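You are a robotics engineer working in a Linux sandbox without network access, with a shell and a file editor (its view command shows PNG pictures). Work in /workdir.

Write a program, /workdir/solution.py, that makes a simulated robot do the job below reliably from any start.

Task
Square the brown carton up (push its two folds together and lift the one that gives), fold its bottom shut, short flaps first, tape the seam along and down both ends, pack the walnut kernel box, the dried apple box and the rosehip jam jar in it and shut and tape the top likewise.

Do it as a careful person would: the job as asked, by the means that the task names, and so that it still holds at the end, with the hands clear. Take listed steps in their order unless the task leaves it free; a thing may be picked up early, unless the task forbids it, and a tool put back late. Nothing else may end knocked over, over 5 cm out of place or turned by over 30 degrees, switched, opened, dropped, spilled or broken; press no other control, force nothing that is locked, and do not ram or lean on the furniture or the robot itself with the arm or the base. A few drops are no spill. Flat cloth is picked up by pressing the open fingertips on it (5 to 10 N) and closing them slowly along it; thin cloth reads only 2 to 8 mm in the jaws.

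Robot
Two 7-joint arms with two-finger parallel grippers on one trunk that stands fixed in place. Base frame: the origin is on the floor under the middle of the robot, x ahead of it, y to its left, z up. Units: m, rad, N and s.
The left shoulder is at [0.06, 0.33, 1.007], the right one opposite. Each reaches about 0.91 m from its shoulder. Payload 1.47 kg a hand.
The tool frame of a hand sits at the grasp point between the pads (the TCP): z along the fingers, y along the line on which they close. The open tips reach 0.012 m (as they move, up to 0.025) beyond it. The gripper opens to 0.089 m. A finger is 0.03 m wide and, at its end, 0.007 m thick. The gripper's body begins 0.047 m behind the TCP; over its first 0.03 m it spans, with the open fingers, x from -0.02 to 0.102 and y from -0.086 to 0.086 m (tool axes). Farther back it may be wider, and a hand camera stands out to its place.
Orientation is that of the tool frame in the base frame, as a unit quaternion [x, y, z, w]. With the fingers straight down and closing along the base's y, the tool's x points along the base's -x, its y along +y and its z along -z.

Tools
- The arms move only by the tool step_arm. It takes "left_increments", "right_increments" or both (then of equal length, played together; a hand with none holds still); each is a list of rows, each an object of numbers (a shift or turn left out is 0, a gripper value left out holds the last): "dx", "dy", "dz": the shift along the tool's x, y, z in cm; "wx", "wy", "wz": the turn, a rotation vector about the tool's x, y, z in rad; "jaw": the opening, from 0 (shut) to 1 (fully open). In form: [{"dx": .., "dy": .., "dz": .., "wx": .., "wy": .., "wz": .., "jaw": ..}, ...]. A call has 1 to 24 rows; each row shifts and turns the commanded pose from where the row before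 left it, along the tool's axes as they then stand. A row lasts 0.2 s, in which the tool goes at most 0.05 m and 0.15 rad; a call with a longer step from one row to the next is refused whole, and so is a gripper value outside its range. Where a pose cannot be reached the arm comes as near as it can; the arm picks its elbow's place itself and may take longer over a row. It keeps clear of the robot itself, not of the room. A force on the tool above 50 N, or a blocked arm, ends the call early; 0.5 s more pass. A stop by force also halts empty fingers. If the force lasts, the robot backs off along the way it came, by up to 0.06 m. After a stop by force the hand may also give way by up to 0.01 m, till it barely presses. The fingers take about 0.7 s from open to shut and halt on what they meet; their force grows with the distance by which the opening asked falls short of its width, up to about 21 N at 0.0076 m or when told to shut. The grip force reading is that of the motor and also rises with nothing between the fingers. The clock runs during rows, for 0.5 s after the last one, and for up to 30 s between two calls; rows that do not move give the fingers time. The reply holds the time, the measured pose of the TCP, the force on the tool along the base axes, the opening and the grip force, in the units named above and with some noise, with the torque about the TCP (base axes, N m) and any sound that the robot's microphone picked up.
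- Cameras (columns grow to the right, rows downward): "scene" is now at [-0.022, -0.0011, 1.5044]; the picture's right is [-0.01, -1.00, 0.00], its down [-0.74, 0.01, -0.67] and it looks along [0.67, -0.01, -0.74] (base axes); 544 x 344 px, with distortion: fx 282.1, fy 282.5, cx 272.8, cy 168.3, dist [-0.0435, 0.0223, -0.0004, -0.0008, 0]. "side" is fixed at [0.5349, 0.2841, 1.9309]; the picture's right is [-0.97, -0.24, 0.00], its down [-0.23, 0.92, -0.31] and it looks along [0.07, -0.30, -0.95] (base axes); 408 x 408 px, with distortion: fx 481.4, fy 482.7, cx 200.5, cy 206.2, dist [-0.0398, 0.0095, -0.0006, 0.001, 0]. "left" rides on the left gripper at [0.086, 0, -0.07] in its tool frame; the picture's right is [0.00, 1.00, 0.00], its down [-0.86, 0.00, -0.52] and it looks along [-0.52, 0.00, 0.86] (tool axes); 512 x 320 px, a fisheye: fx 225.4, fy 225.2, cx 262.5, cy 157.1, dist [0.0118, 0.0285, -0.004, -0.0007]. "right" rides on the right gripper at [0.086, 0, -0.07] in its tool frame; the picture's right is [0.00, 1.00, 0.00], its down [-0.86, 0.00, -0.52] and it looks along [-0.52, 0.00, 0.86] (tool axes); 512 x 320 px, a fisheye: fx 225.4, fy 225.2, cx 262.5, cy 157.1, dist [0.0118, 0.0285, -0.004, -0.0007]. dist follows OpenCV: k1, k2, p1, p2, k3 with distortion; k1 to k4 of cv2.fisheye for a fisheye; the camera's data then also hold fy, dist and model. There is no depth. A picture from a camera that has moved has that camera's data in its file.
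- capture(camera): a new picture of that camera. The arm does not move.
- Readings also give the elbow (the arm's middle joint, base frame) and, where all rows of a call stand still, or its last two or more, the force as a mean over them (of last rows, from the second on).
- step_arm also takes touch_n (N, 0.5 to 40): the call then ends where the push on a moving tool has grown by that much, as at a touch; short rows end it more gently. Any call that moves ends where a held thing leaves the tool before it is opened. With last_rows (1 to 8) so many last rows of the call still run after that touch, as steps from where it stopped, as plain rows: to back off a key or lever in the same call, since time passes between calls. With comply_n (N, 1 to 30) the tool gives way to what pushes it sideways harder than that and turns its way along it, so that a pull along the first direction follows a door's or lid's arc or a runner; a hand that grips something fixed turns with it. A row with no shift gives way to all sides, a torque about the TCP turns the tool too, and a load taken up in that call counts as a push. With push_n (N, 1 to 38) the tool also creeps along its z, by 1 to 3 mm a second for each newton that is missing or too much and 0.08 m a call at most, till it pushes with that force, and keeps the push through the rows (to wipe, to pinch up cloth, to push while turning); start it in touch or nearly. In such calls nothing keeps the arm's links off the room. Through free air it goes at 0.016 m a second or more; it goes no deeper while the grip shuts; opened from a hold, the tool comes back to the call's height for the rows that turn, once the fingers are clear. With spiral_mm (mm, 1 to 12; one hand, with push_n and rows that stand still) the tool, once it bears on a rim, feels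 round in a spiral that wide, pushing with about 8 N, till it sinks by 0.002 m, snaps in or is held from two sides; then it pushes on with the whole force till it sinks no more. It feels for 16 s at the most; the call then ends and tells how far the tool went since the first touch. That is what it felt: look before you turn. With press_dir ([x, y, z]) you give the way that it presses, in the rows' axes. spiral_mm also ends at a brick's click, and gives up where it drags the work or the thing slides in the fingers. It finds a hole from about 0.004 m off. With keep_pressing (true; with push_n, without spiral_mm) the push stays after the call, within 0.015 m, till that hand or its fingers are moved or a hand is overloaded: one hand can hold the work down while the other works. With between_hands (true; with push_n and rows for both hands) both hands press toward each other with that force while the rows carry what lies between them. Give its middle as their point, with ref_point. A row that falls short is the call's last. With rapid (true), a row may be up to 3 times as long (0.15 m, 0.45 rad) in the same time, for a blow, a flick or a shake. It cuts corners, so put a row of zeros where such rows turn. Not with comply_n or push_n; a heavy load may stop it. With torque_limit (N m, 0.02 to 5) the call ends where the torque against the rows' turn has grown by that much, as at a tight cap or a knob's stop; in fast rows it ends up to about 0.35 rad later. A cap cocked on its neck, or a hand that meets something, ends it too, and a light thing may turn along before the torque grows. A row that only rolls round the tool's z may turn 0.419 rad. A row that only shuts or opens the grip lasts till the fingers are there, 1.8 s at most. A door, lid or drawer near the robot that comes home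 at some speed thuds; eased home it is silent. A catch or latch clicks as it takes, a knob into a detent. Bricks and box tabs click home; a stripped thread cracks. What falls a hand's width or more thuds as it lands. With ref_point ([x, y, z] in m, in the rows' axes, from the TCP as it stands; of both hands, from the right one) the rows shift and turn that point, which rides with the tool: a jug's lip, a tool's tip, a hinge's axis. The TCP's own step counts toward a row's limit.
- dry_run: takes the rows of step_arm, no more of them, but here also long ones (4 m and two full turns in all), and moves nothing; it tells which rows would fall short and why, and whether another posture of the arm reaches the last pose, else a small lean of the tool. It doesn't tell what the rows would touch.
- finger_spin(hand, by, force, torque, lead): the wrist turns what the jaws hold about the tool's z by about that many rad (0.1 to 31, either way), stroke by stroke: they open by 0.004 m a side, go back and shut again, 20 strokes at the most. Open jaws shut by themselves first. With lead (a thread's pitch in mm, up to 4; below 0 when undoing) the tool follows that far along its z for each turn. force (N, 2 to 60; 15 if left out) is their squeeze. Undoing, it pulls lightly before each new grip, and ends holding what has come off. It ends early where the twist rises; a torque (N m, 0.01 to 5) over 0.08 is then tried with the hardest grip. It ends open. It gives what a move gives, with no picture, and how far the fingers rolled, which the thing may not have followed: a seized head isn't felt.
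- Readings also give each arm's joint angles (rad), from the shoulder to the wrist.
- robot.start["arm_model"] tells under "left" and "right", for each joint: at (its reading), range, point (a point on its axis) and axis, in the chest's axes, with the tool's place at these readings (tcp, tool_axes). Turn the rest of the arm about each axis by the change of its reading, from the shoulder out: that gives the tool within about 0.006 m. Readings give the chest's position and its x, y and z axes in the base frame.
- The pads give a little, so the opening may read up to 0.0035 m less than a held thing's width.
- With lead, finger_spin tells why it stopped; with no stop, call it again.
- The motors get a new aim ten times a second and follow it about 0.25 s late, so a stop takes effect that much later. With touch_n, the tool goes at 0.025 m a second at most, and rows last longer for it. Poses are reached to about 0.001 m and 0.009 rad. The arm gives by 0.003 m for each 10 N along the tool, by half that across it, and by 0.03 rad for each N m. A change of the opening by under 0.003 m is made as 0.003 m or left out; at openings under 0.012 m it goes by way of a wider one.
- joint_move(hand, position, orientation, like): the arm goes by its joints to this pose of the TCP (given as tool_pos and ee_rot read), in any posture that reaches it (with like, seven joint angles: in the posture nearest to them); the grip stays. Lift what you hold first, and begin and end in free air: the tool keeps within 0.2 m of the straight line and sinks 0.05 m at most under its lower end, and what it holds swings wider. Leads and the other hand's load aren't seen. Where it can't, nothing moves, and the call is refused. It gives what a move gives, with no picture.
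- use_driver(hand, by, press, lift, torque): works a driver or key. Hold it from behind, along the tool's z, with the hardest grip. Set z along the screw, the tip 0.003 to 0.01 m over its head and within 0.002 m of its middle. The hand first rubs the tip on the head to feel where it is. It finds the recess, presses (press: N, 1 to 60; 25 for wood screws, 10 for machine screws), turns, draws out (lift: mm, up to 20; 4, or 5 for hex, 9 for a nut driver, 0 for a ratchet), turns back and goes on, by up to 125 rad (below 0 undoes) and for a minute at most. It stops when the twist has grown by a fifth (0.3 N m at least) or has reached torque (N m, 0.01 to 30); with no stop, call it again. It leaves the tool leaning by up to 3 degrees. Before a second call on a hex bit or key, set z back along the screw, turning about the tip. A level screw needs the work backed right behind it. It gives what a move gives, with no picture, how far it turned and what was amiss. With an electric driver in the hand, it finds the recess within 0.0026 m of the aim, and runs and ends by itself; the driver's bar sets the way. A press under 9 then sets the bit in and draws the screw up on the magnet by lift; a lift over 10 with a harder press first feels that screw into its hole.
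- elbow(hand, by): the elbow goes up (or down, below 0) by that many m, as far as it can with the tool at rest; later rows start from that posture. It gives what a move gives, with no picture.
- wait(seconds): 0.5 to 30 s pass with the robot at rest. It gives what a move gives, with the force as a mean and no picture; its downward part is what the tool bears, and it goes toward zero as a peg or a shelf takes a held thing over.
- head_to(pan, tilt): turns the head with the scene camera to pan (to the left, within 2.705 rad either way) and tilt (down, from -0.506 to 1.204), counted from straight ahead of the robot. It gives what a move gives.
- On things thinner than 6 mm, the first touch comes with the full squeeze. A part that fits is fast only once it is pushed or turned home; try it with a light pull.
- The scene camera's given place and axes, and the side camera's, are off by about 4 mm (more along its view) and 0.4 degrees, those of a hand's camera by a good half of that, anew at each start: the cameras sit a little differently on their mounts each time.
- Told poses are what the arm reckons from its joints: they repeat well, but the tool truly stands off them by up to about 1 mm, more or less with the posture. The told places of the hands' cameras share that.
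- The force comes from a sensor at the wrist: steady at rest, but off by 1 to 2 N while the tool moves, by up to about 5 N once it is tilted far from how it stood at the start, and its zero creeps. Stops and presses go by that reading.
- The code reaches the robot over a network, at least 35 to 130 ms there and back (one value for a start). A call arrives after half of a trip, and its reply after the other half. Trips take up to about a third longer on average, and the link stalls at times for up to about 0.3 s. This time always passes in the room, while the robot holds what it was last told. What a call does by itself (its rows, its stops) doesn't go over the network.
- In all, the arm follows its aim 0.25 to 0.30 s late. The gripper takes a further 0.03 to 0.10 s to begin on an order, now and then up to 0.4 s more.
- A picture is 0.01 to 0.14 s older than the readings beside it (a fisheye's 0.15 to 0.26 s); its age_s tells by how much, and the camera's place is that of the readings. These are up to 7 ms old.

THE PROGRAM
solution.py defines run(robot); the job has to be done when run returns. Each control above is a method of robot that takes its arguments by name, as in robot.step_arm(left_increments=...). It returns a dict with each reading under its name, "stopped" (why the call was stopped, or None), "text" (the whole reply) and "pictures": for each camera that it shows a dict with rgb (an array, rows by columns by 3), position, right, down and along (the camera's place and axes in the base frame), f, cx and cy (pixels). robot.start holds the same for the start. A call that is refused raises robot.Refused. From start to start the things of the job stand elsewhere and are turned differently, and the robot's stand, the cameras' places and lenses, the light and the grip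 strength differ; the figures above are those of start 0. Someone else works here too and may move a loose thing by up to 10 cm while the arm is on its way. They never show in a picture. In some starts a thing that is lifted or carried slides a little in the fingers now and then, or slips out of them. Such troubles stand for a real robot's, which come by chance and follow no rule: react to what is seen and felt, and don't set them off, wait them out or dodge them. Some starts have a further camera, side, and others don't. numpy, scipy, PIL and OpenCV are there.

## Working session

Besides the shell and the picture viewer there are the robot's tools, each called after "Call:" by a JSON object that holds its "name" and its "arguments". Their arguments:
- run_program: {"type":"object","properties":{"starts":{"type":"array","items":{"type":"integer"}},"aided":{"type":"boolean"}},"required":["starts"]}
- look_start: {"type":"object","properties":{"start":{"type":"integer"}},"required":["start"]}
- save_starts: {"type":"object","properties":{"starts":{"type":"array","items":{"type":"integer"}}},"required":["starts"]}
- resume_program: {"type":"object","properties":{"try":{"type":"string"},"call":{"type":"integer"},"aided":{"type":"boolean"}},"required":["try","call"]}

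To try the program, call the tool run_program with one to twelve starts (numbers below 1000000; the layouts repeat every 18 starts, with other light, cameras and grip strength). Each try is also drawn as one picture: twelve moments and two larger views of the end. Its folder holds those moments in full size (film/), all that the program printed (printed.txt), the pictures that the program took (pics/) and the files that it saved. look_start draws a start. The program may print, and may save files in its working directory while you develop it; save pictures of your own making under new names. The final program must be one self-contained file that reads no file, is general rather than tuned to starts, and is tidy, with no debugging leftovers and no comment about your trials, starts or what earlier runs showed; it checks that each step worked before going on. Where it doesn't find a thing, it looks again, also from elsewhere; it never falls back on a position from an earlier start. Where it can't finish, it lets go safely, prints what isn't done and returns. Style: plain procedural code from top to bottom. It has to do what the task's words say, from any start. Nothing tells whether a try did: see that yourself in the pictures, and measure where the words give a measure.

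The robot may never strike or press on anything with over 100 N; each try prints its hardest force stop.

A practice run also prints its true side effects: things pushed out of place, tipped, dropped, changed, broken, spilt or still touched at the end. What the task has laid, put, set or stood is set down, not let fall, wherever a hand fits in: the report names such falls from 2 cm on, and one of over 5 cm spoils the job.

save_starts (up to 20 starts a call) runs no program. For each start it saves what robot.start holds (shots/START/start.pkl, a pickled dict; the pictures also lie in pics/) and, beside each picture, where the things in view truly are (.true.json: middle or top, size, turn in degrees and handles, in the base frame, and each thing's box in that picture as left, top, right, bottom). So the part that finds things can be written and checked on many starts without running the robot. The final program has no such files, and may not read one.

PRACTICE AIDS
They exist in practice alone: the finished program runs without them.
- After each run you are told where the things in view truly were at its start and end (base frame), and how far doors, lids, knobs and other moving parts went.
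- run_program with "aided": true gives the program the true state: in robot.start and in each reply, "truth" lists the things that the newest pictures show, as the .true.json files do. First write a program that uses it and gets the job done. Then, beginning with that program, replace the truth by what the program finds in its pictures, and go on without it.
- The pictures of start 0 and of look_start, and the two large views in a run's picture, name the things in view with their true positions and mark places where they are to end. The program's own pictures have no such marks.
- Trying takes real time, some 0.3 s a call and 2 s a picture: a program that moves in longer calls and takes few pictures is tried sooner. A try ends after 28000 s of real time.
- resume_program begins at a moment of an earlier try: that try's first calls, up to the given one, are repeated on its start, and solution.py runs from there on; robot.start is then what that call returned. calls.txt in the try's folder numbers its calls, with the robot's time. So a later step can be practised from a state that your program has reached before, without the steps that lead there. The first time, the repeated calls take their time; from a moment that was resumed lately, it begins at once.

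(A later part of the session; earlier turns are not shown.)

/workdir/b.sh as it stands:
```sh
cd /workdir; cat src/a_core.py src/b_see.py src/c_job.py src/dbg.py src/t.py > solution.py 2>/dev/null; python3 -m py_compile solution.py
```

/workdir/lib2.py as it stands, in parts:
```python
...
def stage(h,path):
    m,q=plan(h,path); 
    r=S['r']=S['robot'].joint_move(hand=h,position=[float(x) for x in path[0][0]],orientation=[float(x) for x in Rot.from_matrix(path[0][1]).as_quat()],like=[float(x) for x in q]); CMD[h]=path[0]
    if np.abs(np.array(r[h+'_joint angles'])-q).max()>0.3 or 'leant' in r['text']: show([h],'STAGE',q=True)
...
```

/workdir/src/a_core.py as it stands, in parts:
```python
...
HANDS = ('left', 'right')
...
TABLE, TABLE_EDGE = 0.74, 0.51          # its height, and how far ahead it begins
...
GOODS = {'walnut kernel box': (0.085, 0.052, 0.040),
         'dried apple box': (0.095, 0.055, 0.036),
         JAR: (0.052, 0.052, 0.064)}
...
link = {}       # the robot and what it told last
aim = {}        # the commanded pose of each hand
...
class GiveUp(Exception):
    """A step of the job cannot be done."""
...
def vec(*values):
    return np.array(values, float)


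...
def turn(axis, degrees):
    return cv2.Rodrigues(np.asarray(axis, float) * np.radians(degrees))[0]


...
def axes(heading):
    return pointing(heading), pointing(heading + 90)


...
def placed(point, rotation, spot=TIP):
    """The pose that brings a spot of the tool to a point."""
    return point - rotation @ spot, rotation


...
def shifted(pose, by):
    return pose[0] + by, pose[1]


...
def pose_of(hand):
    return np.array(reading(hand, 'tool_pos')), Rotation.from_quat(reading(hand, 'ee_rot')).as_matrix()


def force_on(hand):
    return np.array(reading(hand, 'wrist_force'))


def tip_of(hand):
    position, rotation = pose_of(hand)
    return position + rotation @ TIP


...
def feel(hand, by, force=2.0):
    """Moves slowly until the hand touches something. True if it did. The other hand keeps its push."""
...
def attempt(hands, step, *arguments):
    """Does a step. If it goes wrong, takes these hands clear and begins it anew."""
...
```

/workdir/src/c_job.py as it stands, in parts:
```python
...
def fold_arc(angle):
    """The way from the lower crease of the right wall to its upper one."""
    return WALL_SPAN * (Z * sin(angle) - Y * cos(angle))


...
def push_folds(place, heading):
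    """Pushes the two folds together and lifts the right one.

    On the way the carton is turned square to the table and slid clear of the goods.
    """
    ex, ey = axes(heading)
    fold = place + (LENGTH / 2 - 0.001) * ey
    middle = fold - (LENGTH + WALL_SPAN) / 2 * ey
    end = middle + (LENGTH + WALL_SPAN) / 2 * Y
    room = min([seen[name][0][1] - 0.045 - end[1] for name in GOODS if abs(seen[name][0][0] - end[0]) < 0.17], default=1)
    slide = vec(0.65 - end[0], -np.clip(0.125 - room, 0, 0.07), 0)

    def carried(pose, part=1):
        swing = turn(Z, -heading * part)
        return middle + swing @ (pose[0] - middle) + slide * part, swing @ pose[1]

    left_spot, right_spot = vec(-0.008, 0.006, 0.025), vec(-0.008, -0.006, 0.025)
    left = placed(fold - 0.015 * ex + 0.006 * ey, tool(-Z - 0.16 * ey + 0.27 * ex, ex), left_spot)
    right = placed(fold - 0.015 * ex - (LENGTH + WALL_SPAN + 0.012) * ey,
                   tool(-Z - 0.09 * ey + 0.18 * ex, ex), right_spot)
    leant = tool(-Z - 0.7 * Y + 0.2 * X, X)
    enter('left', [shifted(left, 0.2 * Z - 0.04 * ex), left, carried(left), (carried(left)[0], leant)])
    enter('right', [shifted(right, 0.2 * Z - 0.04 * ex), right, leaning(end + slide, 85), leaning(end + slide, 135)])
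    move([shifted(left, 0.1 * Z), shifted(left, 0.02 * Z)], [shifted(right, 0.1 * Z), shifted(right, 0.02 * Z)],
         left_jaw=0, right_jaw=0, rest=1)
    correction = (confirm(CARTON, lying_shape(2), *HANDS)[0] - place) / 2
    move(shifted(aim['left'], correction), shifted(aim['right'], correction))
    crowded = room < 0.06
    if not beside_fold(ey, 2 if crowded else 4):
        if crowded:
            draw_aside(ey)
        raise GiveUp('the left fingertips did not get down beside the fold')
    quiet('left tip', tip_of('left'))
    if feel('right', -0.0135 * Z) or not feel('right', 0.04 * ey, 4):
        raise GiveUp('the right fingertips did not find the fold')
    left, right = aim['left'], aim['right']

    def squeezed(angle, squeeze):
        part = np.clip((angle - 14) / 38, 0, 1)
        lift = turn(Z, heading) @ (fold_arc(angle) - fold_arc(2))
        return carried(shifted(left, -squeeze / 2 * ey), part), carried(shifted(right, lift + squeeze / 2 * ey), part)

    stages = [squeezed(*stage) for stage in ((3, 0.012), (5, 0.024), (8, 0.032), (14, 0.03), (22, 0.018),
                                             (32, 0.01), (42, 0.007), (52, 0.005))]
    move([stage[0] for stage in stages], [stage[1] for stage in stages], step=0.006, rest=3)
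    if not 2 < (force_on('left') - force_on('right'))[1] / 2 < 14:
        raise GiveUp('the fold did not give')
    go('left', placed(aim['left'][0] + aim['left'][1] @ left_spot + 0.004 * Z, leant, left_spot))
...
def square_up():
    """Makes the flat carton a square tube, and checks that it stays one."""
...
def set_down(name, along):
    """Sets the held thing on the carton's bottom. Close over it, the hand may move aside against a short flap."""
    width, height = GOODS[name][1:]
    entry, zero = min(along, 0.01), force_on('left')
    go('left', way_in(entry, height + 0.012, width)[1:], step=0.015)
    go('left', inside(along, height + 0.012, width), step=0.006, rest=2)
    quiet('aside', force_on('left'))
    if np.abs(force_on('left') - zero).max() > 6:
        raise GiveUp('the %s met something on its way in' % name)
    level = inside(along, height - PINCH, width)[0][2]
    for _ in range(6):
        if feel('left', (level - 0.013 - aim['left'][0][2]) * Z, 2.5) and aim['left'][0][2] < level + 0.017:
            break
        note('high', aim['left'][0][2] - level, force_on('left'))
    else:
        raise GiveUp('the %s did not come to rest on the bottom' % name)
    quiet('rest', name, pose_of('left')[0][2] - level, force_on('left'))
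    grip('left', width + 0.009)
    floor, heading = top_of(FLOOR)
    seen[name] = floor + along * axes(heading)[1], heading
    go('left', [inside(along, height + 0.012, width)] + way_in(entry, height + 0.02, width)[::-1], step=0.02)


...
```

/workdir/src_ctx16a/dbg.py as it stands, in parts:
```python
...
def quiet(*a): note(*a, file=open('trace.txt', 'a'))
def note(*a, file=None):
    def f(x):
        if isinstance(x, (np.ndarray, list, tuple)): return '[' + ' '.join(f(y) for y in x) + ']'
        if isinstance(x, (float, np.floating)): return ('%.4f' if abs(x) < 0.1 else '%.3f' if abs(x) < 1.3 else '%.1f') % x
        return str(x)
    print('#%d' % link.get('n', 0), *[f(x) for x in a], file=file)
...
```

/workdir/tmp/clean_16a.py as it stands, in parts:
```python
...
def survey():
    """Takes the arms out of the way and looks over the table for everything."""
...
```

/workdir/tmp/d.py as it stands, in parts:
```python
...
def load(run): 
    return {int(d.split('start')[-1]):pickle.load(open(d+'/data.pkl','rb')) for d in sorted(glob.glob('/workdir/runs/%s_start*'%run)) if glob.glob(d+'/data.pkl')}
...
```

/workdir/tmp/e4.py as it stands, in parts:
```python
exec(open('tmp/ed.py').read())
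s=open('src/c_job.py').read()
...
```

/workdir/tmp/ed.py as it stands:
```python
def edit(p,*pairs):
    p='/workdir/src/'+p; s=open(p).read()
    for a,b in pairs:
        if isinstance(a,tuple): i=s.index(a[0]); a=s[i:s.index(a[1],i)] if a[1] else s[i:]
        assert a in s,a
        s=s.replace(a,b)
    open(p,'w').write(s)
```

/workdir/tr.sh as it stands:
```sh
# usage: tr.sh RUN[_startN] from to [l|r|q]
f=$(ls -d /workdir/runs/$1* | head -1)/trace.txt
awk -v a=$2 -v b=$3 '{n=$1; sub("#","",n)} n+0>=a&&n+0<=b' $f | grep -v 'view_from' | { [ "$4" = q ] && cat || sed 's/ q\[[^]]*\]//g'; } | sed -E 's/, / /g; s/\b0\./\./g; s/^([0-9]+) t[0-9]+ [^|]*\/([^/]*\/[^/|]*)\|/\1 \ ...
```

Call:
{"name": "run_program", "arguments": {"starts": [122,119], "aided": true}}

```text
start 122: the program ran to its end; ended at 61 s after 46 calls; force stops 0; side effects: parcel is still touched; parcel right is still touched; parcel back is still touched; parcel left is still touched; parcel does not stay where it was left; picture: runs/130_start122/film.png
truly, at the start (base frame, m): brown carton middle [0.646, -0.122, 0.742], turned -89.0 degrees; walnut kernel box middle [0.65, 0.152, 0.769], turned -28.0 degrees; brown carton inside top [0.604, -0.123, 0.813], turned -89.0 degrees; dried apple box middle [0.606, 0.067, 0.767], turned -22.0 degrees; rosehip jam jar middle [0.693, 0.233, 0.781], turned -18.0 degrees; produce board middle [0.649, 0.149, 0.744], turned -28.0 degrees; brown carton back bottom flap middle [0.565, -0.264, 0.751], turned to 0.0 degrees (shut 90.0, open 0.0); brown carton front bottom flap middle [0.562, -0.124, 0.742], turned to 0.0 degrees (shut 90.0, open 0.0); brown carton left bottom flap middle [0.565, -0.094, 0.748], turned to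 0.0 degrees (shut 90.0, open 0.0); brown carton back wall middle [0.649, -0.262, 0.751], turned to 178.0 degrees (shut 90.0, open 0.0); brown carton left wall middle [0.645, -0.092, 0.748], turned to 2.0 degrees (shut 90.0, open 0.0); brown carton left top flap middle [0.725, -0.09, 0.748], turned to 0.0 degrees (shut 90.0, open 0.0); brown carton back top flap middle [0.733, -0.26, 0.751], turned to 0.0 degrees (shut 90.0, open 0.0)
truly, at the end (base frame, m): brown carton middle [0.662, -0.163, 0.773], turned -91.0 degrees; walnut kernel box middle [0.651, 0.152, 0.769], turned -28.0 degrees; brown carton inside top [0.62, -0.139, 0.841], turned -91.0 degrees; dried apple box middle [0.606, 0.067, 0.767], turned -22.0 degrees; rosehip jam jar middle [0.693, 0.233, 0.781], turned -18.0 degrees; brown carton left wall middle [0.663, -0.133, 0.77], turned to 2.4 degrees (shut 90.0, open 0.0); brown carton right wall middle [0.658, -0.324, 0.831], turned to 2.4 degrees (shut 90.0, open 0.0); brown carton left bottom flap middle [0.583, -0.131, 0.77], turned to 0.0 degrees (shut 90.0, open 0.0); brown carton back wall middle [0.659, -0.293, 0.827], turned to 177.7 degrees (shut 90.0, open 0.0); brown carton left top flap middle [0.743, -0.135, 0.77], turned to 0.0 degrees (shut 90.0, open 0.0); brown carton front bottom flap middle [0.578, -0.161, 0.773], turned to 0.0 degrees (shut 90.0, open 0.0); brown carton right top flap middle [0.738, -0.326, 0.831], turned to -0.0 degrees (shut 90.0, open 0.0); brown carton back bottom flap middle [0.575, -0.291, 0.827], turned to 0.0 degrees (shut 90.0, open 0.0); brown carton front top flap middle [0.746, -0.165, 0.774], turned to -0.0 degrees (shut 90.0, open 0.0); brown carton back top flap middle [0.742, -0.295, 0.827],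 turned to 0.0 degrees (shut 90.0, open 0.0); blue tape gun middle [0.719, -0.51, 0.769], turned 0.0 degrees
truly, parts that move: brown carton back bottom flap turns from 90 (shut) to 0 (open) degrees: 0 at the start, 0 to 0 on the way, 0 at the end; brown carton front bottom flap turns from 90 (shut) to 0 (open) degrees: 0 at the start, 0 to 0 on the way, 0 at the end; brown carton left bottom flap turns from 90 (shut) to 0 (open) degrees: 0 at the start, 0 to 0 on the way, 0 at the end; brown carton back wall turns from 90 (shut) to 0 (open) degrees: 178 at the start, 177.7 to 178 on the way, 177.7 at the end; brown carton left wall turns from 90 (shut) to 0 (open) degrees: 2 at the start, 2 to 2.4 on the way, 2.4 at the end; brown carton left top flap turns from 90 (shut) to 0 (open) degrees: 0 at the start, 0 to 0 on the way, 0 at the end; brown carton back top flap turns from 90 (shut) to 0 (open) degrees: 0 at the start, 0 to 0 on the way, 0 at the end; brown carton front top flap turns from 90 (shut) to 0 (open) degrees: 0 at the start, 0 to 0 on the way, -0 at the end
#31 F [-1.3 8.1 3.9] [0.500 -7.4 -0.200] tips [-0.0122 0.745] [-0.362 0.751] right=2.0 z0.746 left=2.0 z0.748 back=178.0 z0.752 z0.742
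#32 F [-2.0 14.1 4.4] [0.700 -14.0 0.100] tips [-0.0128 0.745] [-0.362 0.756] right=2.0 z0.750 left=2.0 z0.749 back=178.0 z0.755 z0.744
#33 F [-4.0 19.5 6.8] [0.800 -19.5 0.700] tips [-0.0130 0.745] [-0.362 0.763] right=2.0 z0.755 left=2.1 z0.751 back=178.0 z0.760 z0.746
#34 F [-3.3 18.4 6.3] [0.800 -19.8 1.7] tips [-0.0129 0.745] [-0.361 0.778] left=2.1 z0.754 right=2.1 z0.767 back=178.0 z0.771 z0.750
#35 F [-0.900 16.5 5.3] [0.600 -11.7 1.5] tips [-0.0220 0.745] [-0.367 0.797] left=2.1 z0.758 right=2.1 z0.783 back=177.9 z0.785 z0.756
#36 F [-0.500 16.0 4.6] [0.400 -12.8 2.4] tips [-0.0372 0.745] [-0.379 0.819] left=2.2 z0.762 right=2.2 z0.800 back=177.8 z0.800 z0.762
#37 F [-0.600 19.5 5.3] [0.0000 -16.2 4.5] tips [-0.0510 0.745] [-0.388 0.840] left=2.3 z0.767 right=2.3 z0.817 back=177.7 z0.815 z0.768
#38 !! square_up:1081/push_folds:1034 step_arm F [-2.0 27.0 7.0] [0.0000 -20.0 7.0]
#38 F [-1.6 27.2 6.7] [0.100 -20.1 6.7] tips [-0.0625 0.744] [-0.393 0.857] left=2.4 z0.770 right=2.4 z0.831 back=177.7 z0.827 z0.773
#38 GIVEUP end

start 119: the program ran to its end; ended at 64 s after 47 calls; force stops 0; side effects: parcel right is still touched; parcel back is still touched; parcel left is still touched; picture: runs/130_start119/film.png
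truly, at the start (base frame, m): walnut kernel box middle [0.696, 0.218, 0.769], turned -149.0 degrees; brown carton inside top [0.629, -0.14, 0.813], turned -81.0 degrees; dried apple box middle [0.647, 0.3, 0.767], turned -144.0 degrees; rosehip jam jar middle [0.744, 0.139, 0.781], turned -139.0 degrees; brown carton left bottom flap middle [0.587, -0.116, 0.748], turned to 0.0 degrees (shut 90.0, open 0.0); brown carton front bottom flap middle [0.588, -0.146, 0.742], turned to 0.0 degrees (shut 90.0, open 0.0); brown carton back bottom flap middle [0.61, -0.284, 0.751], turned to 0.0 degrees (shut 90.0, open 0.0); brown carton left wall middle [0.666, -0.103, 0.748], turned to 2.0 degrees (shut 90.0, open 0.0); brown carton back wall middle [0.693, -0.271, 0.751], turned to 178.0 degrees (shut 90.0, open 0.0); produce board middle [0.695, 0.221, 0.744], turned -149.0 degrees; brown carton left top flap middle [0.745, -0.09, 0.748], turned to 0.0 degrees (shut 90.0, open 0.0); brown carton front top flap middle [0.753, -0.119, 0.742], turned to 0.0 degrees (shut 90.0, open 0.0)
truly, at the end (base frame, m): brown carton middle [0.655, -0.129, 0.742], turned -91.0 degrees; walnut kernel box middle [0.696, 0.218, 0.769], turned -149.0 degrees; brown carton inside top [0.613, -0.129, 0.813], turned -91.0 degrees; dried apple box middle [0.647, 0.3, 0.767], turned -144.0 degrees; rosehip jam jar middle [0.744, 0.139, 0.781], turned -139.0 degrees; brown carton left wall middle [0.656, -0.069, 0.801], turned to 54.1 degrees (shut 90.0, open 0.0); brown carton left bottom flap middle [0.576, -0.068, 0.801], turned to 0.0 degrees (shut 90.0, open 0.0); brown carton right wall middle [0.653, -0.272, 0.799], turned to 54.1 degrees (shut 90.0, open 0.0); brown carton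 back wall middle [0.654, -0.211, 0.859], turned to 125.9 degrees (shut 90.0, open 0.0); brown carton left top flap middle [0.735, -0.07, 0.801], turned to 0.0 degrees (shut 90.0, open 0.0); brown carton right bottom flap middle [0.573, -0.271, 0.799], turned to -0.0 degrees (shut 90.0, open 0.0); brown carton back bottom flap middle [0.57, -0.21, 0.859], turned to 0.0 degrees (shut 90.0, open 0.0); brown carton right top flap middle [0.733, -0.273, 0.799], turned to -0.0 degrees (shut 90.0, open 0.0); brown carton front bottom flap middle [0.571, -0.128, 0.742], turned to 0.1 degrees (shut 90.0, open 0.0); brown carton back top flap middle [0.738, -0.212, 0.859], turned to 0.0 degrees (shut 90.0, open 0.0); brown carton front top flap middle [0.739, -0.13, 0.742], turned to 0.0 degrees (shut 90.0, open 0.0)
truly, parts that move: brown carton left bottom flap turns from 90 (shut) to 0 (open) degrees: 0 at the start, 0 to 0 on the way, 0 at the end; brown carton front bottom flap turns from 90 (shut) to 0 (open) degrees: 0 at the start, 0 to 0.1 on the way, 0.1 at the end; brown carton back bottom flap turns from 90 (shut) to 0 (open) degrees: 0 at the start, 0 to 0 on the way, 0 at the end; brown carton left wall turns from 90 (shut) to 0 (open) degrees: 2 at the start, 2 to 54.1 on the way, 54.1 at the end; brown carton back wall turns from 90 (shut) to 0 (open) degrees: 178 at the start, 125.9 to 178 on the way, 125.9 at the end; brown carton left top flap turns from 90 (shut) to 0 (open) degrees: 0 at the start, 0 to 0 on the way, 0 at the end; brown carton front top flap turns from 90 (shut) to 0 (open) degrees: 0 at the start, 0 to 0 on the way, 0 at the end; brown carton back top flap turns from 90 (shut) to 0 (open) degrees: 0 at the start, 0 to 0 on the way, 0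 at the end
#32 F [-2.6 9.6 2.9] [1.000 -9.0 -0.100] tips [-0.0235 0.744] [-0.371 0.751] left=2.0 z0.748 back=178.0 z0.752 z0.742
#33 F [-4.3 16.2 5.0] [2.1 -15.2 0.700] tips [-0.0248 0.744] [-0.372 0.757] left=3.2 z0.750 back=176.8 z0.756 z0.743
#34 !! square_up:1081/push_folds:1034 step_arm F [-6.0 21.0 7.0] [2.0 -19.0 2.0]
#34 F [-6.3 20.7 6.6] [2.5 -19.3 2.1] tips [-0.0254 0.744] [-0.371 0.765] left=8.3 z0.756 back=171.7 z0.766 z0.742
#35 F [-3.9 18.8 5.5] [2.8 -18.5 3.3] tips [-0.0254 0.744] [-0.368 0.780] left=14.5 z0.763 back=165.5 z0.781 z0.742
#36 F [0.200 10.4 2.2] [1.5 -12.8 3.9] tips [-0.0237 0.744] [-0.362 0.799] left=22.9 z0.773 back=157.1 z0.800 z0.742
#37 F [0.800 6.9 1.4] [0.300 -8.3 3.2] tips [-0.0219 0.744] [-0.351 0.821] left=33.0 z0.784 back=147.0 z0.822 z0.742
#38 F [-1.3 5.9 0.800] [0.300 -6.1 3.3] tips [-0.0207 0.744] [-0.336 0.840] left=43.4 z0.794 back=136.6 z0.842 z0.742
#39 F [0.300 4.5 1.000] [-0.100 -4.8 3.6] tips [-0.0198 0.744] [-0.317 0.857] left=54.1 z0.801 back=125.9 z0.859 z0.742
#39 GIVEUP end
```

```bash
cd /workdir; cat > src/t.py <<'E'
def lw():
    r = link['robot'].capture(camera='scene'); T = {t['name']: t for t in r['truth']}
    return ' '.join('%s=%.1f' % (n.split()[2], t['now']) for n, t in T.items() if 'left wall' in n and 'now' in t) + (' z%.3f' % T[C]['centre'][2] if C in T else '')
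_move = move
def move(left=None, right=None, **k):
    if isinstance(left, list) and len(left) == 8:
        spot = vec(-0.008, 0.006, 0.025)
        l0, r0 = aim['left'], aim['right']
        for extra in (0, 0.5, 1):
            for a, b, s in list(zip(left, right, (0.012, 0.024, 0.032)))[:2 if extra < 1 else 3]:
                a = placed(a[0] + a[1] @ spot, turn(X, -extra * 8 * s / 0.032) @ a[1], spot)
                _move(a, b, step=0.006, rest=2)
                note(extra, 'F', force_on('left'), force_on('right'), 'lean', np.degrees(pose_of('left')[1][2, 1]), np.degrees(pose_of('right')[1][2, 1]), lw())
            if extra < 1: _move(l0, r0, step=0.006, rest=2)
        raise GiveUp('end')
    return _move(left, right, **k)
def go(hand, path, jaw=None, **options):
    return _move(**{hand: path, hand + '_jaw': jaw}, **options)
@guarded
def run(robot):
    survey()
    square_up()
E
sh b.sh
```

```text
(no output)
```

Call:
{"name": "run_program", "arguments": {"starts": [122], "aided": true}}

```text
start 122: the program ran to its end; ended at 49 s after 32 calls; force stops 0; side effects: none; picture: runs/131_start122/film.png
truly, at the start (base frame, m): brown carton middle [0.646, -0.122, 0.742], turned -89.0 degrees; walnut kernel box middle [0.65, 0.152, 0.769], turned -28.0 degrees; brown carton inside top [0.604, -0.123, 0.813], turned -89.0 degrees; dried apple box middle [0.606, 0.067, 0.767], turned -22.0 degrees; rosehip jam jar middle [0.693, 0.233, 0.781], turned -18.0 degrees; produce board middle [0.649, 0.149, 0.744], turned -28.0 degrees; brown carton back bottom flap middle [0.565, -0.264, 0.751], turned to 0.0 degrees (shut 90.0, open 0.0); brown carton front bottom flap middle [0.562, -0.124, 0.742], turned to 0.0 degrees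 (shut 90.0, open 0.0); brown carton left bottom flap middle [0.565, -0.094, 0.748], turned to 0.0 degrees (shut 90.0, open 0.0); brown carton back wall middle [0.649, -0.262, 0.751], turned to 178.0 degrees (shut 90.0, open 0.0); brown carton left wall middle [0.645, -0.092, 0.748], turned to 2.0 degrees (shut 90.0, open 0.0); brown carton left top flap middle [0.725, -0.09, 0.748], turned to 0.0 degrees (shut 90.0, open 0.0); brown carton back top flap middle [0.733, -0.26, 0.751], turned to 0.0 degrees (shut 90.0, open 0.0)
truly, at the end (base frame, m): brown carton middle [0.646, -0.142, 0.742], turned -88.0 degrees; walnut kernel box middle [0.65, 0.152, 0.769], turned -28.0 degrees; brown carton inside top [0.604, -0.143, 0.813], turned -88.0 degrees; dried apple box middle [0.606, 0.067, 0.767], turned -22.0 degrees; rosehip jam jar middle [0.693, 0.233, 0.781], turned -18.0 degrees; brown carton left wall middle [0.646, -0.112, 0.748], turned to 2.0 degrees (shut 90.0, open 0.0); brown carton left bottom flap middle [0.566, -0.114, 0.748], turned to 0.0 degrees (shut 90.0, open 0.0); brown carton back wall middle [0.651, -0.281, 0.751], turned to 178.0 degrees (shut 90.0, open 0.0); brown carton front bottom flap middle [0.563, -0.144, 0.742], turned to 0.0 degrees (shut 90.0, open 0.0); brown carton left top flap middle [0.725, -0.109, 0.748], turned to 0.0 degrees (shut 90.0, open 0.0); brown carton back bottom flap middle [0.567, -0.284, 0.751], turned to 0.0 degrees (shut 90.0, open 0.0); brown carton front top flap middle [0.73, -0.139, 0.742], turned to 0.0 degrees (shut 90.0, open 0.0); brown carton back top flap middle [0.735, -0.279, 0.751], turned to 0.0 degrees (shut 90.0, open 0.0); blue tape gun middle [0.719, -0.51, 0.769], turned 0.0 degrees;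 produce board middle [0.649, 0.149, 0.744], turned -28.0 degrees; carton leaflet middle [1.01, -0.18, 0.873], turned -90.0 degrees
truly, parts that move: brown carton back bottom flap turns from 90 (shut) to 0 (open) degrees: 0 at the start, 0 to 0 on the way, 0 at the end; brown carton front bottom flap turns from 90 (shut) to 0 (open) degrees: 0 at the start, 0 to 0 on the way, 0 at the end; brown carton left bottom flap turns from 90 (shut) to 0 (open) degrees: 0 at the start, 0 to 0 on the way, 0 at the end; brown carton back wall turns from 90 (shut) to 0 (open) degrees: 178 at the start, 178 to 178 on the way, 178 at the end; brown carton left wall turns from 90 (shut) to 0 (open) degrees: 2 at the start, 2 to 2 on the way, 2 at the end; brown carton left top flap turns from 90 (shut) to 0 (open) degrees: 0 at the start, 0 to 0 on the way, 0 at the end; brown carton back top flap turns from 90 (shut) to 0 (open) degrees: 0 at the start, 0 to 0 on the way, 0 at the end; brown carton front top flap turns from 90 (shut) to 0 (open) degrees: 0 at the start, 0 to 0 on the way, 0 at the end
#31 drawn [0.500 1.8 4.5]
#32 GIVEUP the left fingertips did not get down beside the fold
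```

```bash
cd /workdir; sh tr.sh 131_start122 26 29 l; sh tr.sh 130_start122 26 30 l; cat > src/t.py <<'E'
def lw():
    r = link['robot'].capture(camera='scene'); T = {t['name']: t for t in r['truth']}
    return ' '.join('%s=%.1f' % (n.split()[2], t['now']) for n, t in T.items() if 'left wall' in n and 'now' in t) + (' z%.3f' % T[C]['centre'][2] if C in T else '')
@guarded
def run(robot):
    spot = vec(-0.008, 0.006, 0.025)
    l0, r0 = aim['left'], aim['right']; ex, ey = axes(2)
    for extra in (0, 0.5, 1):
        for ang, s in ((3, 0.012), (5, 0.024), (8, 0.032)):
            a = placed(l0[0] + l0[1] @ spot - s / 2 * ey, turn(X, -extra * 8 * s / 0.032) @ l0[1], spot)
            b = shifted(r0, fold_arc(ang) - fold_arc(2) + s / 2 * ey)
            move(a, b, step=0.006, rest=2)
            note(extra, 'F', force_on('left'), force_on('right'), 'lean', np.degrees(pose_of('left')[1][2, 1]), np.degrees(pose_of('right')[1][2, 1]), lw())
        move(l0, r0, step=0.006, rest=2); note(lw())
E
sh b.sh; sed -n '27,31p' runs/130_start122/calls.txt
```

```text
26 t39 square_up:1081/push_folds:1016 | [.627 -.006 .785] F[-.1 -.1 -.1] w0.0000 
27 push_folds:1018/beside_fold:985 | [.627 -.006 .77] F[-.3 -.2 .1] w0.0000 
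28 push_folds:1018/beside_fold:985 | [.627 -.006 .77] F[-.2 .0 .0] w0.0000 
29 push_folds:1020/draw_aside:973 | [.628 -.056 .784] F[.5 .0 .0] w0.0000 
26 t41 square_up:1081/push_folds:1016 | [.626 -.006 .785] F[.2 .0 -.3] w0.0000 
27 push_folds:1018/beside_fold:985 | [.626 -.007 .769] F[-.1 -.2 .3] w0.0000 
#27 left tip [.632 -.0109 .745]
28 t45 square_up:1081/push_folds:1023 | [.626 -.007 .769] F[-.5 -1.0 .6] w0.0000 
29 t47 square_up:1081/push_folds:1023 | [.626 -.005 .77] F[-.3 .5 .8] w0.0000 
30 t48 square_up:1081/push_folds:1023 | [.626 -.007 .769] F[-.2 2.6 1.9] w0.0000 
27 43.3 s step_arm
28 44.8 s step_arm
29 47.2 s step_arm
30 48.0 s step_arm
31 49.4 s step_arm
```

Call:
{"name": "resume_program", "arguments": {"try": "130_start122", "call": 29, "aided": true}}

```text
start 122: the program ran to its end; ended at 65 s after 24 calls; force stops 0; side effects: parcel back is still touched; parcel left is still touched; picture: runs/132_start122/film.png
truly, at the start (base frame, m): brown carton middle [0.646, -0.122, 0.742], turned -89.0 degrees; walnut kernel box middle [0.65, 0.152, 0.769], turned -28.0 degrees; brown carton inside top [0.604, -0.123, 0.813], turned -89.0 degrees; dried apple box middle [0.606, 0.067, 0.767], turned -22.0 degrees; rosehip jam jar middle [0.693, 0.233, 0.781], turned -18.0 degrees; produce board middle [0.649, 0.149, 0.744], turned -28.0 degrees; brown carton back bottom flap middle [0.565, -0.264, 0.751], turned to 0.0 degrees (shut 90.0, open 0.0); brown carton front bottom flap middle [0.562, -0.124, 0.742], turned to 0.0 degrees (shut 90.0, open 0.0); brown carton left bottom flap middle [0.565, -0.094, 0.748], turned to 0.0 degrees (shut 90.0, open 0.0); brown carton back wall middle [0.649, -0.262, 0.751],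 turned to 178.0 degrees (shut 90.0, open 0.0); brown carton left wall middle [0.645, -0.092, 0.748], turned to 2.0 degrees (shut 90.0, open 0.0); brown carton left top flap middle [0.725, -0.09, 0.748], turned to 0.0 degrees (shut 90.0, open 0.0); brown carton back top flap middle [0.733, -0.26, 0.751], turned to 0.0 degrees (shut 90.0, open 0.0)
truly, at the end (base frame, m): brown carton middle [0.646, -0.116, 0.742], turned -89.0 degrees; walnut kernel box middle [0.652, 0.152, 0.769], turned -27.0 degrees; brown carton inside top [0.604, -0.117, 0.813], turned -89.0 degrees; dried apple box middle [0.608, 0.067, 0.767], turned -22.0 degrees; rosehip jam jar middle [0.694, 0.233, 0.781], turned -17.0 degrees; brown carton left wall middle [0.645, -0.086, 0.748], turned to 2.0 degrees (shut 90.0, open 0.0); brown carton left bottom flap middle [0.566, -0.087, 0.748], turned to 0.0 degrees (shut 90.0, open 0.0); brown carton back wall middle [0.649, -0.256, 0.751], turned to 178.0 degrees (shut 90.0, open 0.0); brown carton right top flap middle [0.729, -0.284, 0.744], turned to -0.0 degrees (shut 90.0, open 0.0); brown carton back bottom flap middle [0.565, -0.257, 0.751], turned to 0.0 degrees (shut 90.0, open 0.0); brown carton left top flap middle [0.725, -0.084, 0.748], turned to 0.0 degrees (shut 90.0, open 0.0); brown carton front bottom flap middle [0.562, -0.117, 0.742], turned to 0.0 degrees (shut 90.0, open 0.0); brown carton back top flap middle [0.733, -0.254, 0.751], turned to 0.0 degrees (shut 90.0, open 0.0); brown carton front top flap middle [0.73, -0.114, 0.742], turned to 0.1 degrees (shut 90.0, open 0.0); produce board middle [0.65, 0.149, 0.744], turned -27.0 degrees; blue tape gun middle [0.719, -0.51, 0.769], turned 0.0 degrees
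truly, parts that move: brown carton back bottom flap turns from 90 (shut) to 0 (open) degrees: 0 at the start, 0 to 0 on the way, 0 at the end; brown carton front bottom flap turns from 90 (shut) to 0 (open) degrees: 0 at the start, 0 to 0 on the way, 0 at the end; brown carton left bottom flap turns from 90 (shut) to 0 (open) degrees: 0 at the start, 0 to 0 on the way, 0 at the end; brown carton back wall turns from 90 (shut) to 0 (open) degrees: 178 at the start, 177.9 to 178 on the way, 178 at the end; brown carton left wall turns from 90 (shut) to 0 (open) degrees: 2 at the start, 2 to 2.1 on the way, 2 at the end; brown carton left top flap turns from 90 (shut) to 0 (open) degrees: 0 at the start, 0 to 0 on the way, 0 at the end; brown carton back top flap turns from 90 (shut) to 0 (open) degrees: 0 at the start, 0 to 0 on the way, 0 at the end; brown carton front top flap turns from 90 (shut) to 0 (open) degrees: 0 at the start, 0 to 0.1 on the way, 0.1 at the end
#1 0 F [-1.100 7.0 2.6] [0.400 -6.2 -0.300] lean 8.1 5.7 left=2.0 z0.742
#2 0 F [-2.9 12.7 4.0] [0.700 -12.4 0.0000] lean 7.7 6.2 left=2.0 z0.744
#3 0 F [-4.7 18.1 6.2] [0.900 -18.0 0.300] lean 7.4 6.6 left=2.1 z0.746
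#4 left=2.0 z0.742
#5 0.500 F [-1.5 6.9 1.7] [0.400 -6.6 -0.400] lean 9.8 5.7 left=2.0 z0.742
#6 0.500 F [-1.7 12.1 3.1] [0.600 -13.2 0.200] lean 10.7 6.2 left=2.0 z0.744
#7 0.500 F [-3.7 17.8 5.1] [0.800 -18.0 0.600] lean 11.4 6.7 left=2.0 z0.746
#8 left=2.1 z0.742
#9 1 F [-1.3 6.5 1.9] [0.500 -6.7 -0.100] lean 11.3 5.7 left=2.1 z0.742
#10 1 F [-4.5 13.3 5.6] [0.800 -13.1 0.0000] lean 13.9 6.4 left=2.1 z0.744
#11 1 F [-4.7 18.4 7.3] [0.600 -18.3 0.700] lean 15.3 6.6 left=2.1 z0.746
#12 left=2.0 z0.742
#12 DONE
```

```bash
cd /workdir; cat > src/t.py <<'E'
def lw():
    r = link['robot'].capture(camera='scene'); T = {t['name']: t for t in r['truth']}
    return ' '.join('%s=%.1f' % (n.split()[2], t['now']) for n, t in T.items() if 'left wall' in n and 'now' in t) + (' z%.3f' % T[C]['centre'][2] if C in T else '')
@guarded
def run(robot):
    ex, ey = axes(2)
    move(shifted(aim['left'], -0.02 * ey), shifted(aim['right'], -0.02 * ey), step=0.005, rest=2)
    l0, r0 = aim['left'], aim['right']
    note('tips', tip_of('left'), tip_of('right'), force_on('left'))
    for dz in (0, -0.001, -0.002, -0.003, -0.004):
        move(shifted(l0, dz * Z), r0, rest=3); note(dz, 'tip z', '%.4f' % tip_of('left')[2], force_on('left'))
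        for ang, s in ((3, 0.012), (5, 0.024), (8, 0.032)):
            move(shifted(l0, dz * Z - s / 2 * ey), shifted(r0, fold_arc(ang) - fold_arc(2) + s / 2 * ey), step=0.006, rest=2)
            if ang > 3: note('F', force_on('left'), force_on('right'), '%.4f' % tip_of('left')[2], lw())
        move(l0, r0, step=0.006, rest=2); note(lw())
E
sh b.sh
```

```text
(no output)
```

Call:
{"name": "resume_program", "arguments": {"try": "130_start122", "call": 29, "aided": true}}

```text
start 122: the program ran to its end; ended at 86 s after 41 calls; force stops 0; side effects: parcel is still touched; parcel back is still touched; picture: runs/133_start122/film.png
truly, at the start (base frame, m): brown carton middle [0.646, -0.122, 0.742], turned -89.0 degrees; walnut kernel box middle [0.65, 0.152, 0.769], turned -28.0 degrees; brown carton inside top [0.604, -0.123, 0.813], turned -89.0 degrees; dried apple box middle [0.606, 0.067, 0.767], turned -22.0 degrees; rosehip jam jar middle [0.693, 0.233, 0.781], turned -18.0 degrees; produce board middle [0.649, 0.149, 0.744], turned -28.0 degrees; brown carton back bottom flap middle [0.565, -0.264, 0.751], turned to 0.0 degrees (shut 90.0, open 0.0); brown carton front bottom flap middle [0.562, -0.124, 0.742], turned to 0.0 degrees (shut 90.0, open 0.0); brown carton left bottom flap middle [0.565, -0.094, 0.748], turned to 0.0 degrees (shut 90.0, open 0.0); brown carton back wall middle [0.649, -0.262, 0.751], turned to 178.0 degrees (shut 90.0, open 0.0); brown carton left wall middle [0.645, -0.092, 0.748], turned to 2.0 degrees (shut 90.0, open 0.0); brown carton left top flap middle [0.725, -0.09, 0.748], turned to 0.0 degrees (shut 90.0, open 0.0); brown carton back top flap middle [0.733, -0.26, 0.751],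 turned to 0.0 degrees (shut 90.0, open 0.0)
truly, at the end (base frame, m): brown carton middle [0.647, -0.136, 0.743], turned -88.0 degrees; walnut kernel box middle [0.65, 0.152, 0.769], turned -28.0 degrees; brown carton inside top [0.605, -0.138, 0.815], turned -88.0 degrees; dried apple box middle [0.606, 0.067, 0.767], turned -22.0 degrees; rosehip jam jar middle [0.693, 0.233, 0.781], turned -18.0 degrees; brown carton left wall middle [0.646, -0.106, 0.75], turned to 2.5 degrees (shut 90.0, open 0.0); brown carton left bottom flap middle [0.566, -0.108, 0.75], turned to 0.0 degrees (shut 90.0, open 0.0); brown carton back wall middle [0.65, -0.276, 0.751], turned to 177.5 degrees (shut 90.0, open 0.0); brown carton right top flap middle [0.731, -0.304, 0.744], turned to -0.0 degrees (shut 90.0, open 0.0); brown carton back bottom flap middle [0.567, -0.278, 0.752], turned to 0.0 degrees (shut 90.0, open 0.0); brown carton left top flap middle [0.726, -0.104, 0.75], turned to 0.0 degrees (shut 90.0, open 0.0); brown carton front bottom flap middle [0.563, -0.139, 0.743], turned to 0.1 degrees (shut 90.0, open 0.0); brown carton back top flap middle [0.734, -0.274, 0.751], turned to 0.0 degrees (shut 90.0, open 0.0); brown carton front top flap middle [0.73, -0.134, 0.743], turned to 0.0 degrees (shut 90.0, open 0.0); blue tape gun middle [0.719, -0.51, 0.769], turned 0.0 degrees; produce board middle [0.649, 0.149, 0.744], turned -28.0 degrees
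truly, parts that move: brown carton back bottom flap turns from 90 (shut) to 0 (open) degrees: 0 at the start, 0 to 0 on the way, 0 at the end; brown carton front bottom flap turns from 90 (shut) to 0 (open) degrees: 0 at the start, 0 to 0.1 on the way, 0.1 at the end; brown carton left bottom flap turns from 90 (shut) to 0 (open) degrees: 0 at the start, 0 to 0 on the way, 0 at the end; brown carton back wall turns from 90 (shut) to 0 (open) degrees: 178 at the start, 171.8 to 178 on the way, 177.5 at the end; brown carton left wall turns from 90 (shut) to 0 (open) degrees: 2 at the start, 2 to 8.2 on the way, 2.5 at the end; brown carton left top flap turns from 90 (shut) to 0 (open) degrees: 0 at the start, 0 to 0 on the way, 0 at the end; brown carton back top flap turns from 90 (shut) to 0 (open) degrees: 0 at the start, 0 to 0 on the way, 0 at the end; brown carton right wall turns from 90 (shut) to 0 (open) degrees: 2 at the start, 2 to 8.2 on the way, 2.5 at the end
#1 tips [0.633 -0.0295 0.746] [0.640 -0.382 0.748] [-0.100 1.200 -0.600]
#2 0 tip z 0.7453 [0.100 1.200 -0.600]
#4 F [-1.200 13.7 2.2] [0.500 -13.2 0.0000] 0.7444 left=2.1 z0.744
#5 F [-1.8 18.7 3.6] [0.500 -18.3 0.500] 0.7442 left=2.1 z0.746
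#6 left=2.1 z0.743
#7 -0.0010 tip z 0.7439 [-0.100 0.600 -0.600]
#9 F [-1.6 13.5 3.1] [0.500 -13.5 0.100] 0.7435 left=2.0 z0.744
#10 F [-1.7 17.7 3.4] [0.500 -17.3 1.200] 0.7433 left=7.8 z0.742
#11 left=2.3 z0.743
#12 -0.0020 tip z 0.7430 [0.100 0.300 -0.300]
#14 F [-1.4 13.3 3.7] [0.300 -13.4 0.300] 0.7426 left=4.8 z0.742
#15 F [-2.8 17.8 5.1] [0.400 -17.5 1.3] 0.7425 left=7.8 z0.742
#16 left=2.1 z0.742
#17 -0.0030 tip z 0.7425 [0.400 0.400 1.9]
#19 F [-2.9 14.2 6.7] [0.500 -13.0 0.300] 0.7425 left=4.8 z0.742
#20 F [-4.2 19.0 8.1] [0.400 -18.1 1.5] 0.7423 left=8.1 z0.742
#21 left=2.3 z0.743
#22 -0.0040 tip z 0.7426 [-1.200 2.1 2.7]
#24 F [-3.8 15.5 6.9] [0.500 -13.7 0.400] 0.7425 left=4.8 z0.742
#25 !!  step_arm F [-4.0 20.0 9.0] [1.000 -18.0 2.0]
#25 F [-4.4 20.3 8.6] [0.600 -18.0 1.6] 0.7423 left=8.2 z0.742
#26 left=2.5 z0.743
#26 DONE
```

```bash
cd /workdir; grep -h "pinch \|gap " runs/129_start115/trace.txt | head; cat > tmp/e5.py <<'E'
exec(open('tmp/ed.py').read())
edit('c_job.py',
("""    On the way the carton is turned square to the table and slid clear of the goods.
""","""    It gives only if the left fingertips are right down on the table, at the lower layer of card.
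    On the way the carton is turned square to the table and slid clear of the goods.
"""),
("""    slide = vec(0.65 - end[0], -np.clip(0.125 - room, 0, 0.07), 0)
""","""    crowded = room < 0.06
    off_board = -0.015 * crowded * ey
    slide = vec(0.65 - end[0], -np.clip(0.125 - room, 0, 0.07), 0) - off_board
"""),
("""    crowded = room < 0.06
    if not beside_fold""","""    if not beside_fold"""),
("""    left, right = aim['left'], aim['right']

    def squeezed""","""    move(shifted(aim['left'], off_board), shifted(aim['right'], off_board), step=0.005, rest=1)
    left, right = shifted(aim['left'], (TABLE + 0.002 - tip_of('left')[2]) * Z), aim['right']

    def squeezed"""),
("""        return carried(shifted(left, -squeeze / 2 * ey), part), carried(shifted(right, lift + squeeze / 2 * ey), part)

    stages = [squeezed(*stage) for stage in ((3, 0.012), (5, 0.024), (8, 0.032), (14, 0.03), (22, 0.018),
                                             (32, 0.01), (42, 0.007), (52, 0.005))]
    move([stage[0] for stage in stages], [stage[1] for stage in stages], step=0.006, rest=3)
    if not 2 < (force_on('left') - force_on('right'))[1] / 2 < 14:
""","""        return (carried(shifted(left, 0.002 * part * Z - squeeze / 2 * ey), part),
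                carried(shifted(right, lift + squeeze / 2 * ey), part))

    stages = (2, 0), (3, 0.012), (5, 0.024), (8, 0.032), (14, 0.03), (22, 0.018), (32, 0.01), (42, 0.007), (52, 0.005)
    lefts, rights = [[squeezed(*stage)[i] for stage in stages] for i in (0, 1)]
    move(lefts, rights, step=0.006, rest=3)
    quiet('gave', force_on('left'), force_on('right'), tip_of('left'))
    if not 2 < (force_on('left') - force_on('right'))[1] / 2 < 14:
        move(lefts[::-1], rights[::-1], step=0.006)
        move(shifted(lefts[0], 0.004 * (ey + Z)), shifted(rights[0], -0.004 * ey))
"""),
("""    for _ in range(6):
        if feel('left', (level - 0.013 - aim['left'][0][2]) * Z, 2.5) and""","""    for force in (2.5, 2.5, 4, 6, 8, 8):
        if feel('left', (level - 0.013 - aim['left'][0][2]) * Z, force) and"""))
E
python3 tmp/e5.py; sed -n '/^def push_folds/,/^def overbend/p' src/c_job.py | sed -n '1,18p'; grep -n "pose\[0\] - middle" src/c_job.py
cat > src/t.py <<'E'
@guarded
def run(robot):
    survey()
    attempt(HANDS, square_up)
E
sh b.sh; python3 - <<'E'
import glob,re,numpy as np,json,pickle
exec(open('src/a_core.py').read())
for s in range(18):
    try: T={t['name']:t for f in glob.glob('shots/%d/pics/*.true.json'%s) for t in (lambda j: j if isinstance(j,list) else j.get('things',[]))(json.load(open(f)))}
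    except Exception as e: print(s,e); continue
    try:
        w=T['brown carton left wall']; h=T['brown carton inside']['yaw']+90; ey=axes(h)[1]; fold=np.array(w['centre'])+0.07*ey; end=fold-0.17*ey+0.17*Y
        print(s,'%.3f'%min([T[n]['centre'][1]-0.045-end[1] for n in GOODS if abs(T[n]['centre'][0]-end[0])<0.17],default=1),end='; ')
    except Exception as e: print(s,repr(e),end='; ')
E
```

```text
#247 pinch walnut kernel box 14 12 12
#249 gap dried apple box 0.0403
#249 gap rosehip jam jar 0.0418
#279 pinch walnut kernel box 14 10 0
#281 gap dried apple box 0.0394
#281 gap rosehip jam jar 0.0463
#338 pinch dried apple box 14 10 0
#340 gap rosehip jam jar 0.0284
#368 pinch dried apple box 14 10 0
#370 gap rosehip jam jar 0.0292
def push_folds(place, heading):
    """Pushes the two folds together and lifts the right one.

    It gives only if the left fingertips are right down on the table, at the lower layer of card.
    On the way the carton is turned square to the table and slid clear of the goods.
    """
    ex, ey = axes(heading)
    fold = place + (LENGTH / 2 - 0.001) * ey
    middle = fold - (LENGTH + WALL_SPAN) / 2 * ey
    end = middle + (LENGTH + WALL_SPAN) / 2 * Y
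    room = min([seen[name][0][1] - 0.045 - end[1] for name in GOODS if abs(seen[name][0][0] - end[0]) < 0.17], default=1)
    crowded = room < 0.06
    off_board = -0.015 * crowded * ey
    slide = vec(0.65 - end[0], -np.clip(0.125 - room, 0, 0.07), 0) - off_board

    def carried(pose, part=1):
        swing = turn(Z, -heading * part)
        return middle + swing @ (pose[0] - middle) + slide * part, swing @ pose[1]
54:        return middle + swing @ (pose[0] - middle) + slide * part, swing @ pose[1]
0 0.120; 1 0.092; 2 0.127; 3 0.126; 4 0.149; 5 0.105; 6 0.071; 7 0.175; 8 0.101; 9 0.140; 10 0.165; 11 0.126; 12 0.071; 13 0.039; 14 0.045; 15 0.067; 16 0.040; 17 0.061; 
```

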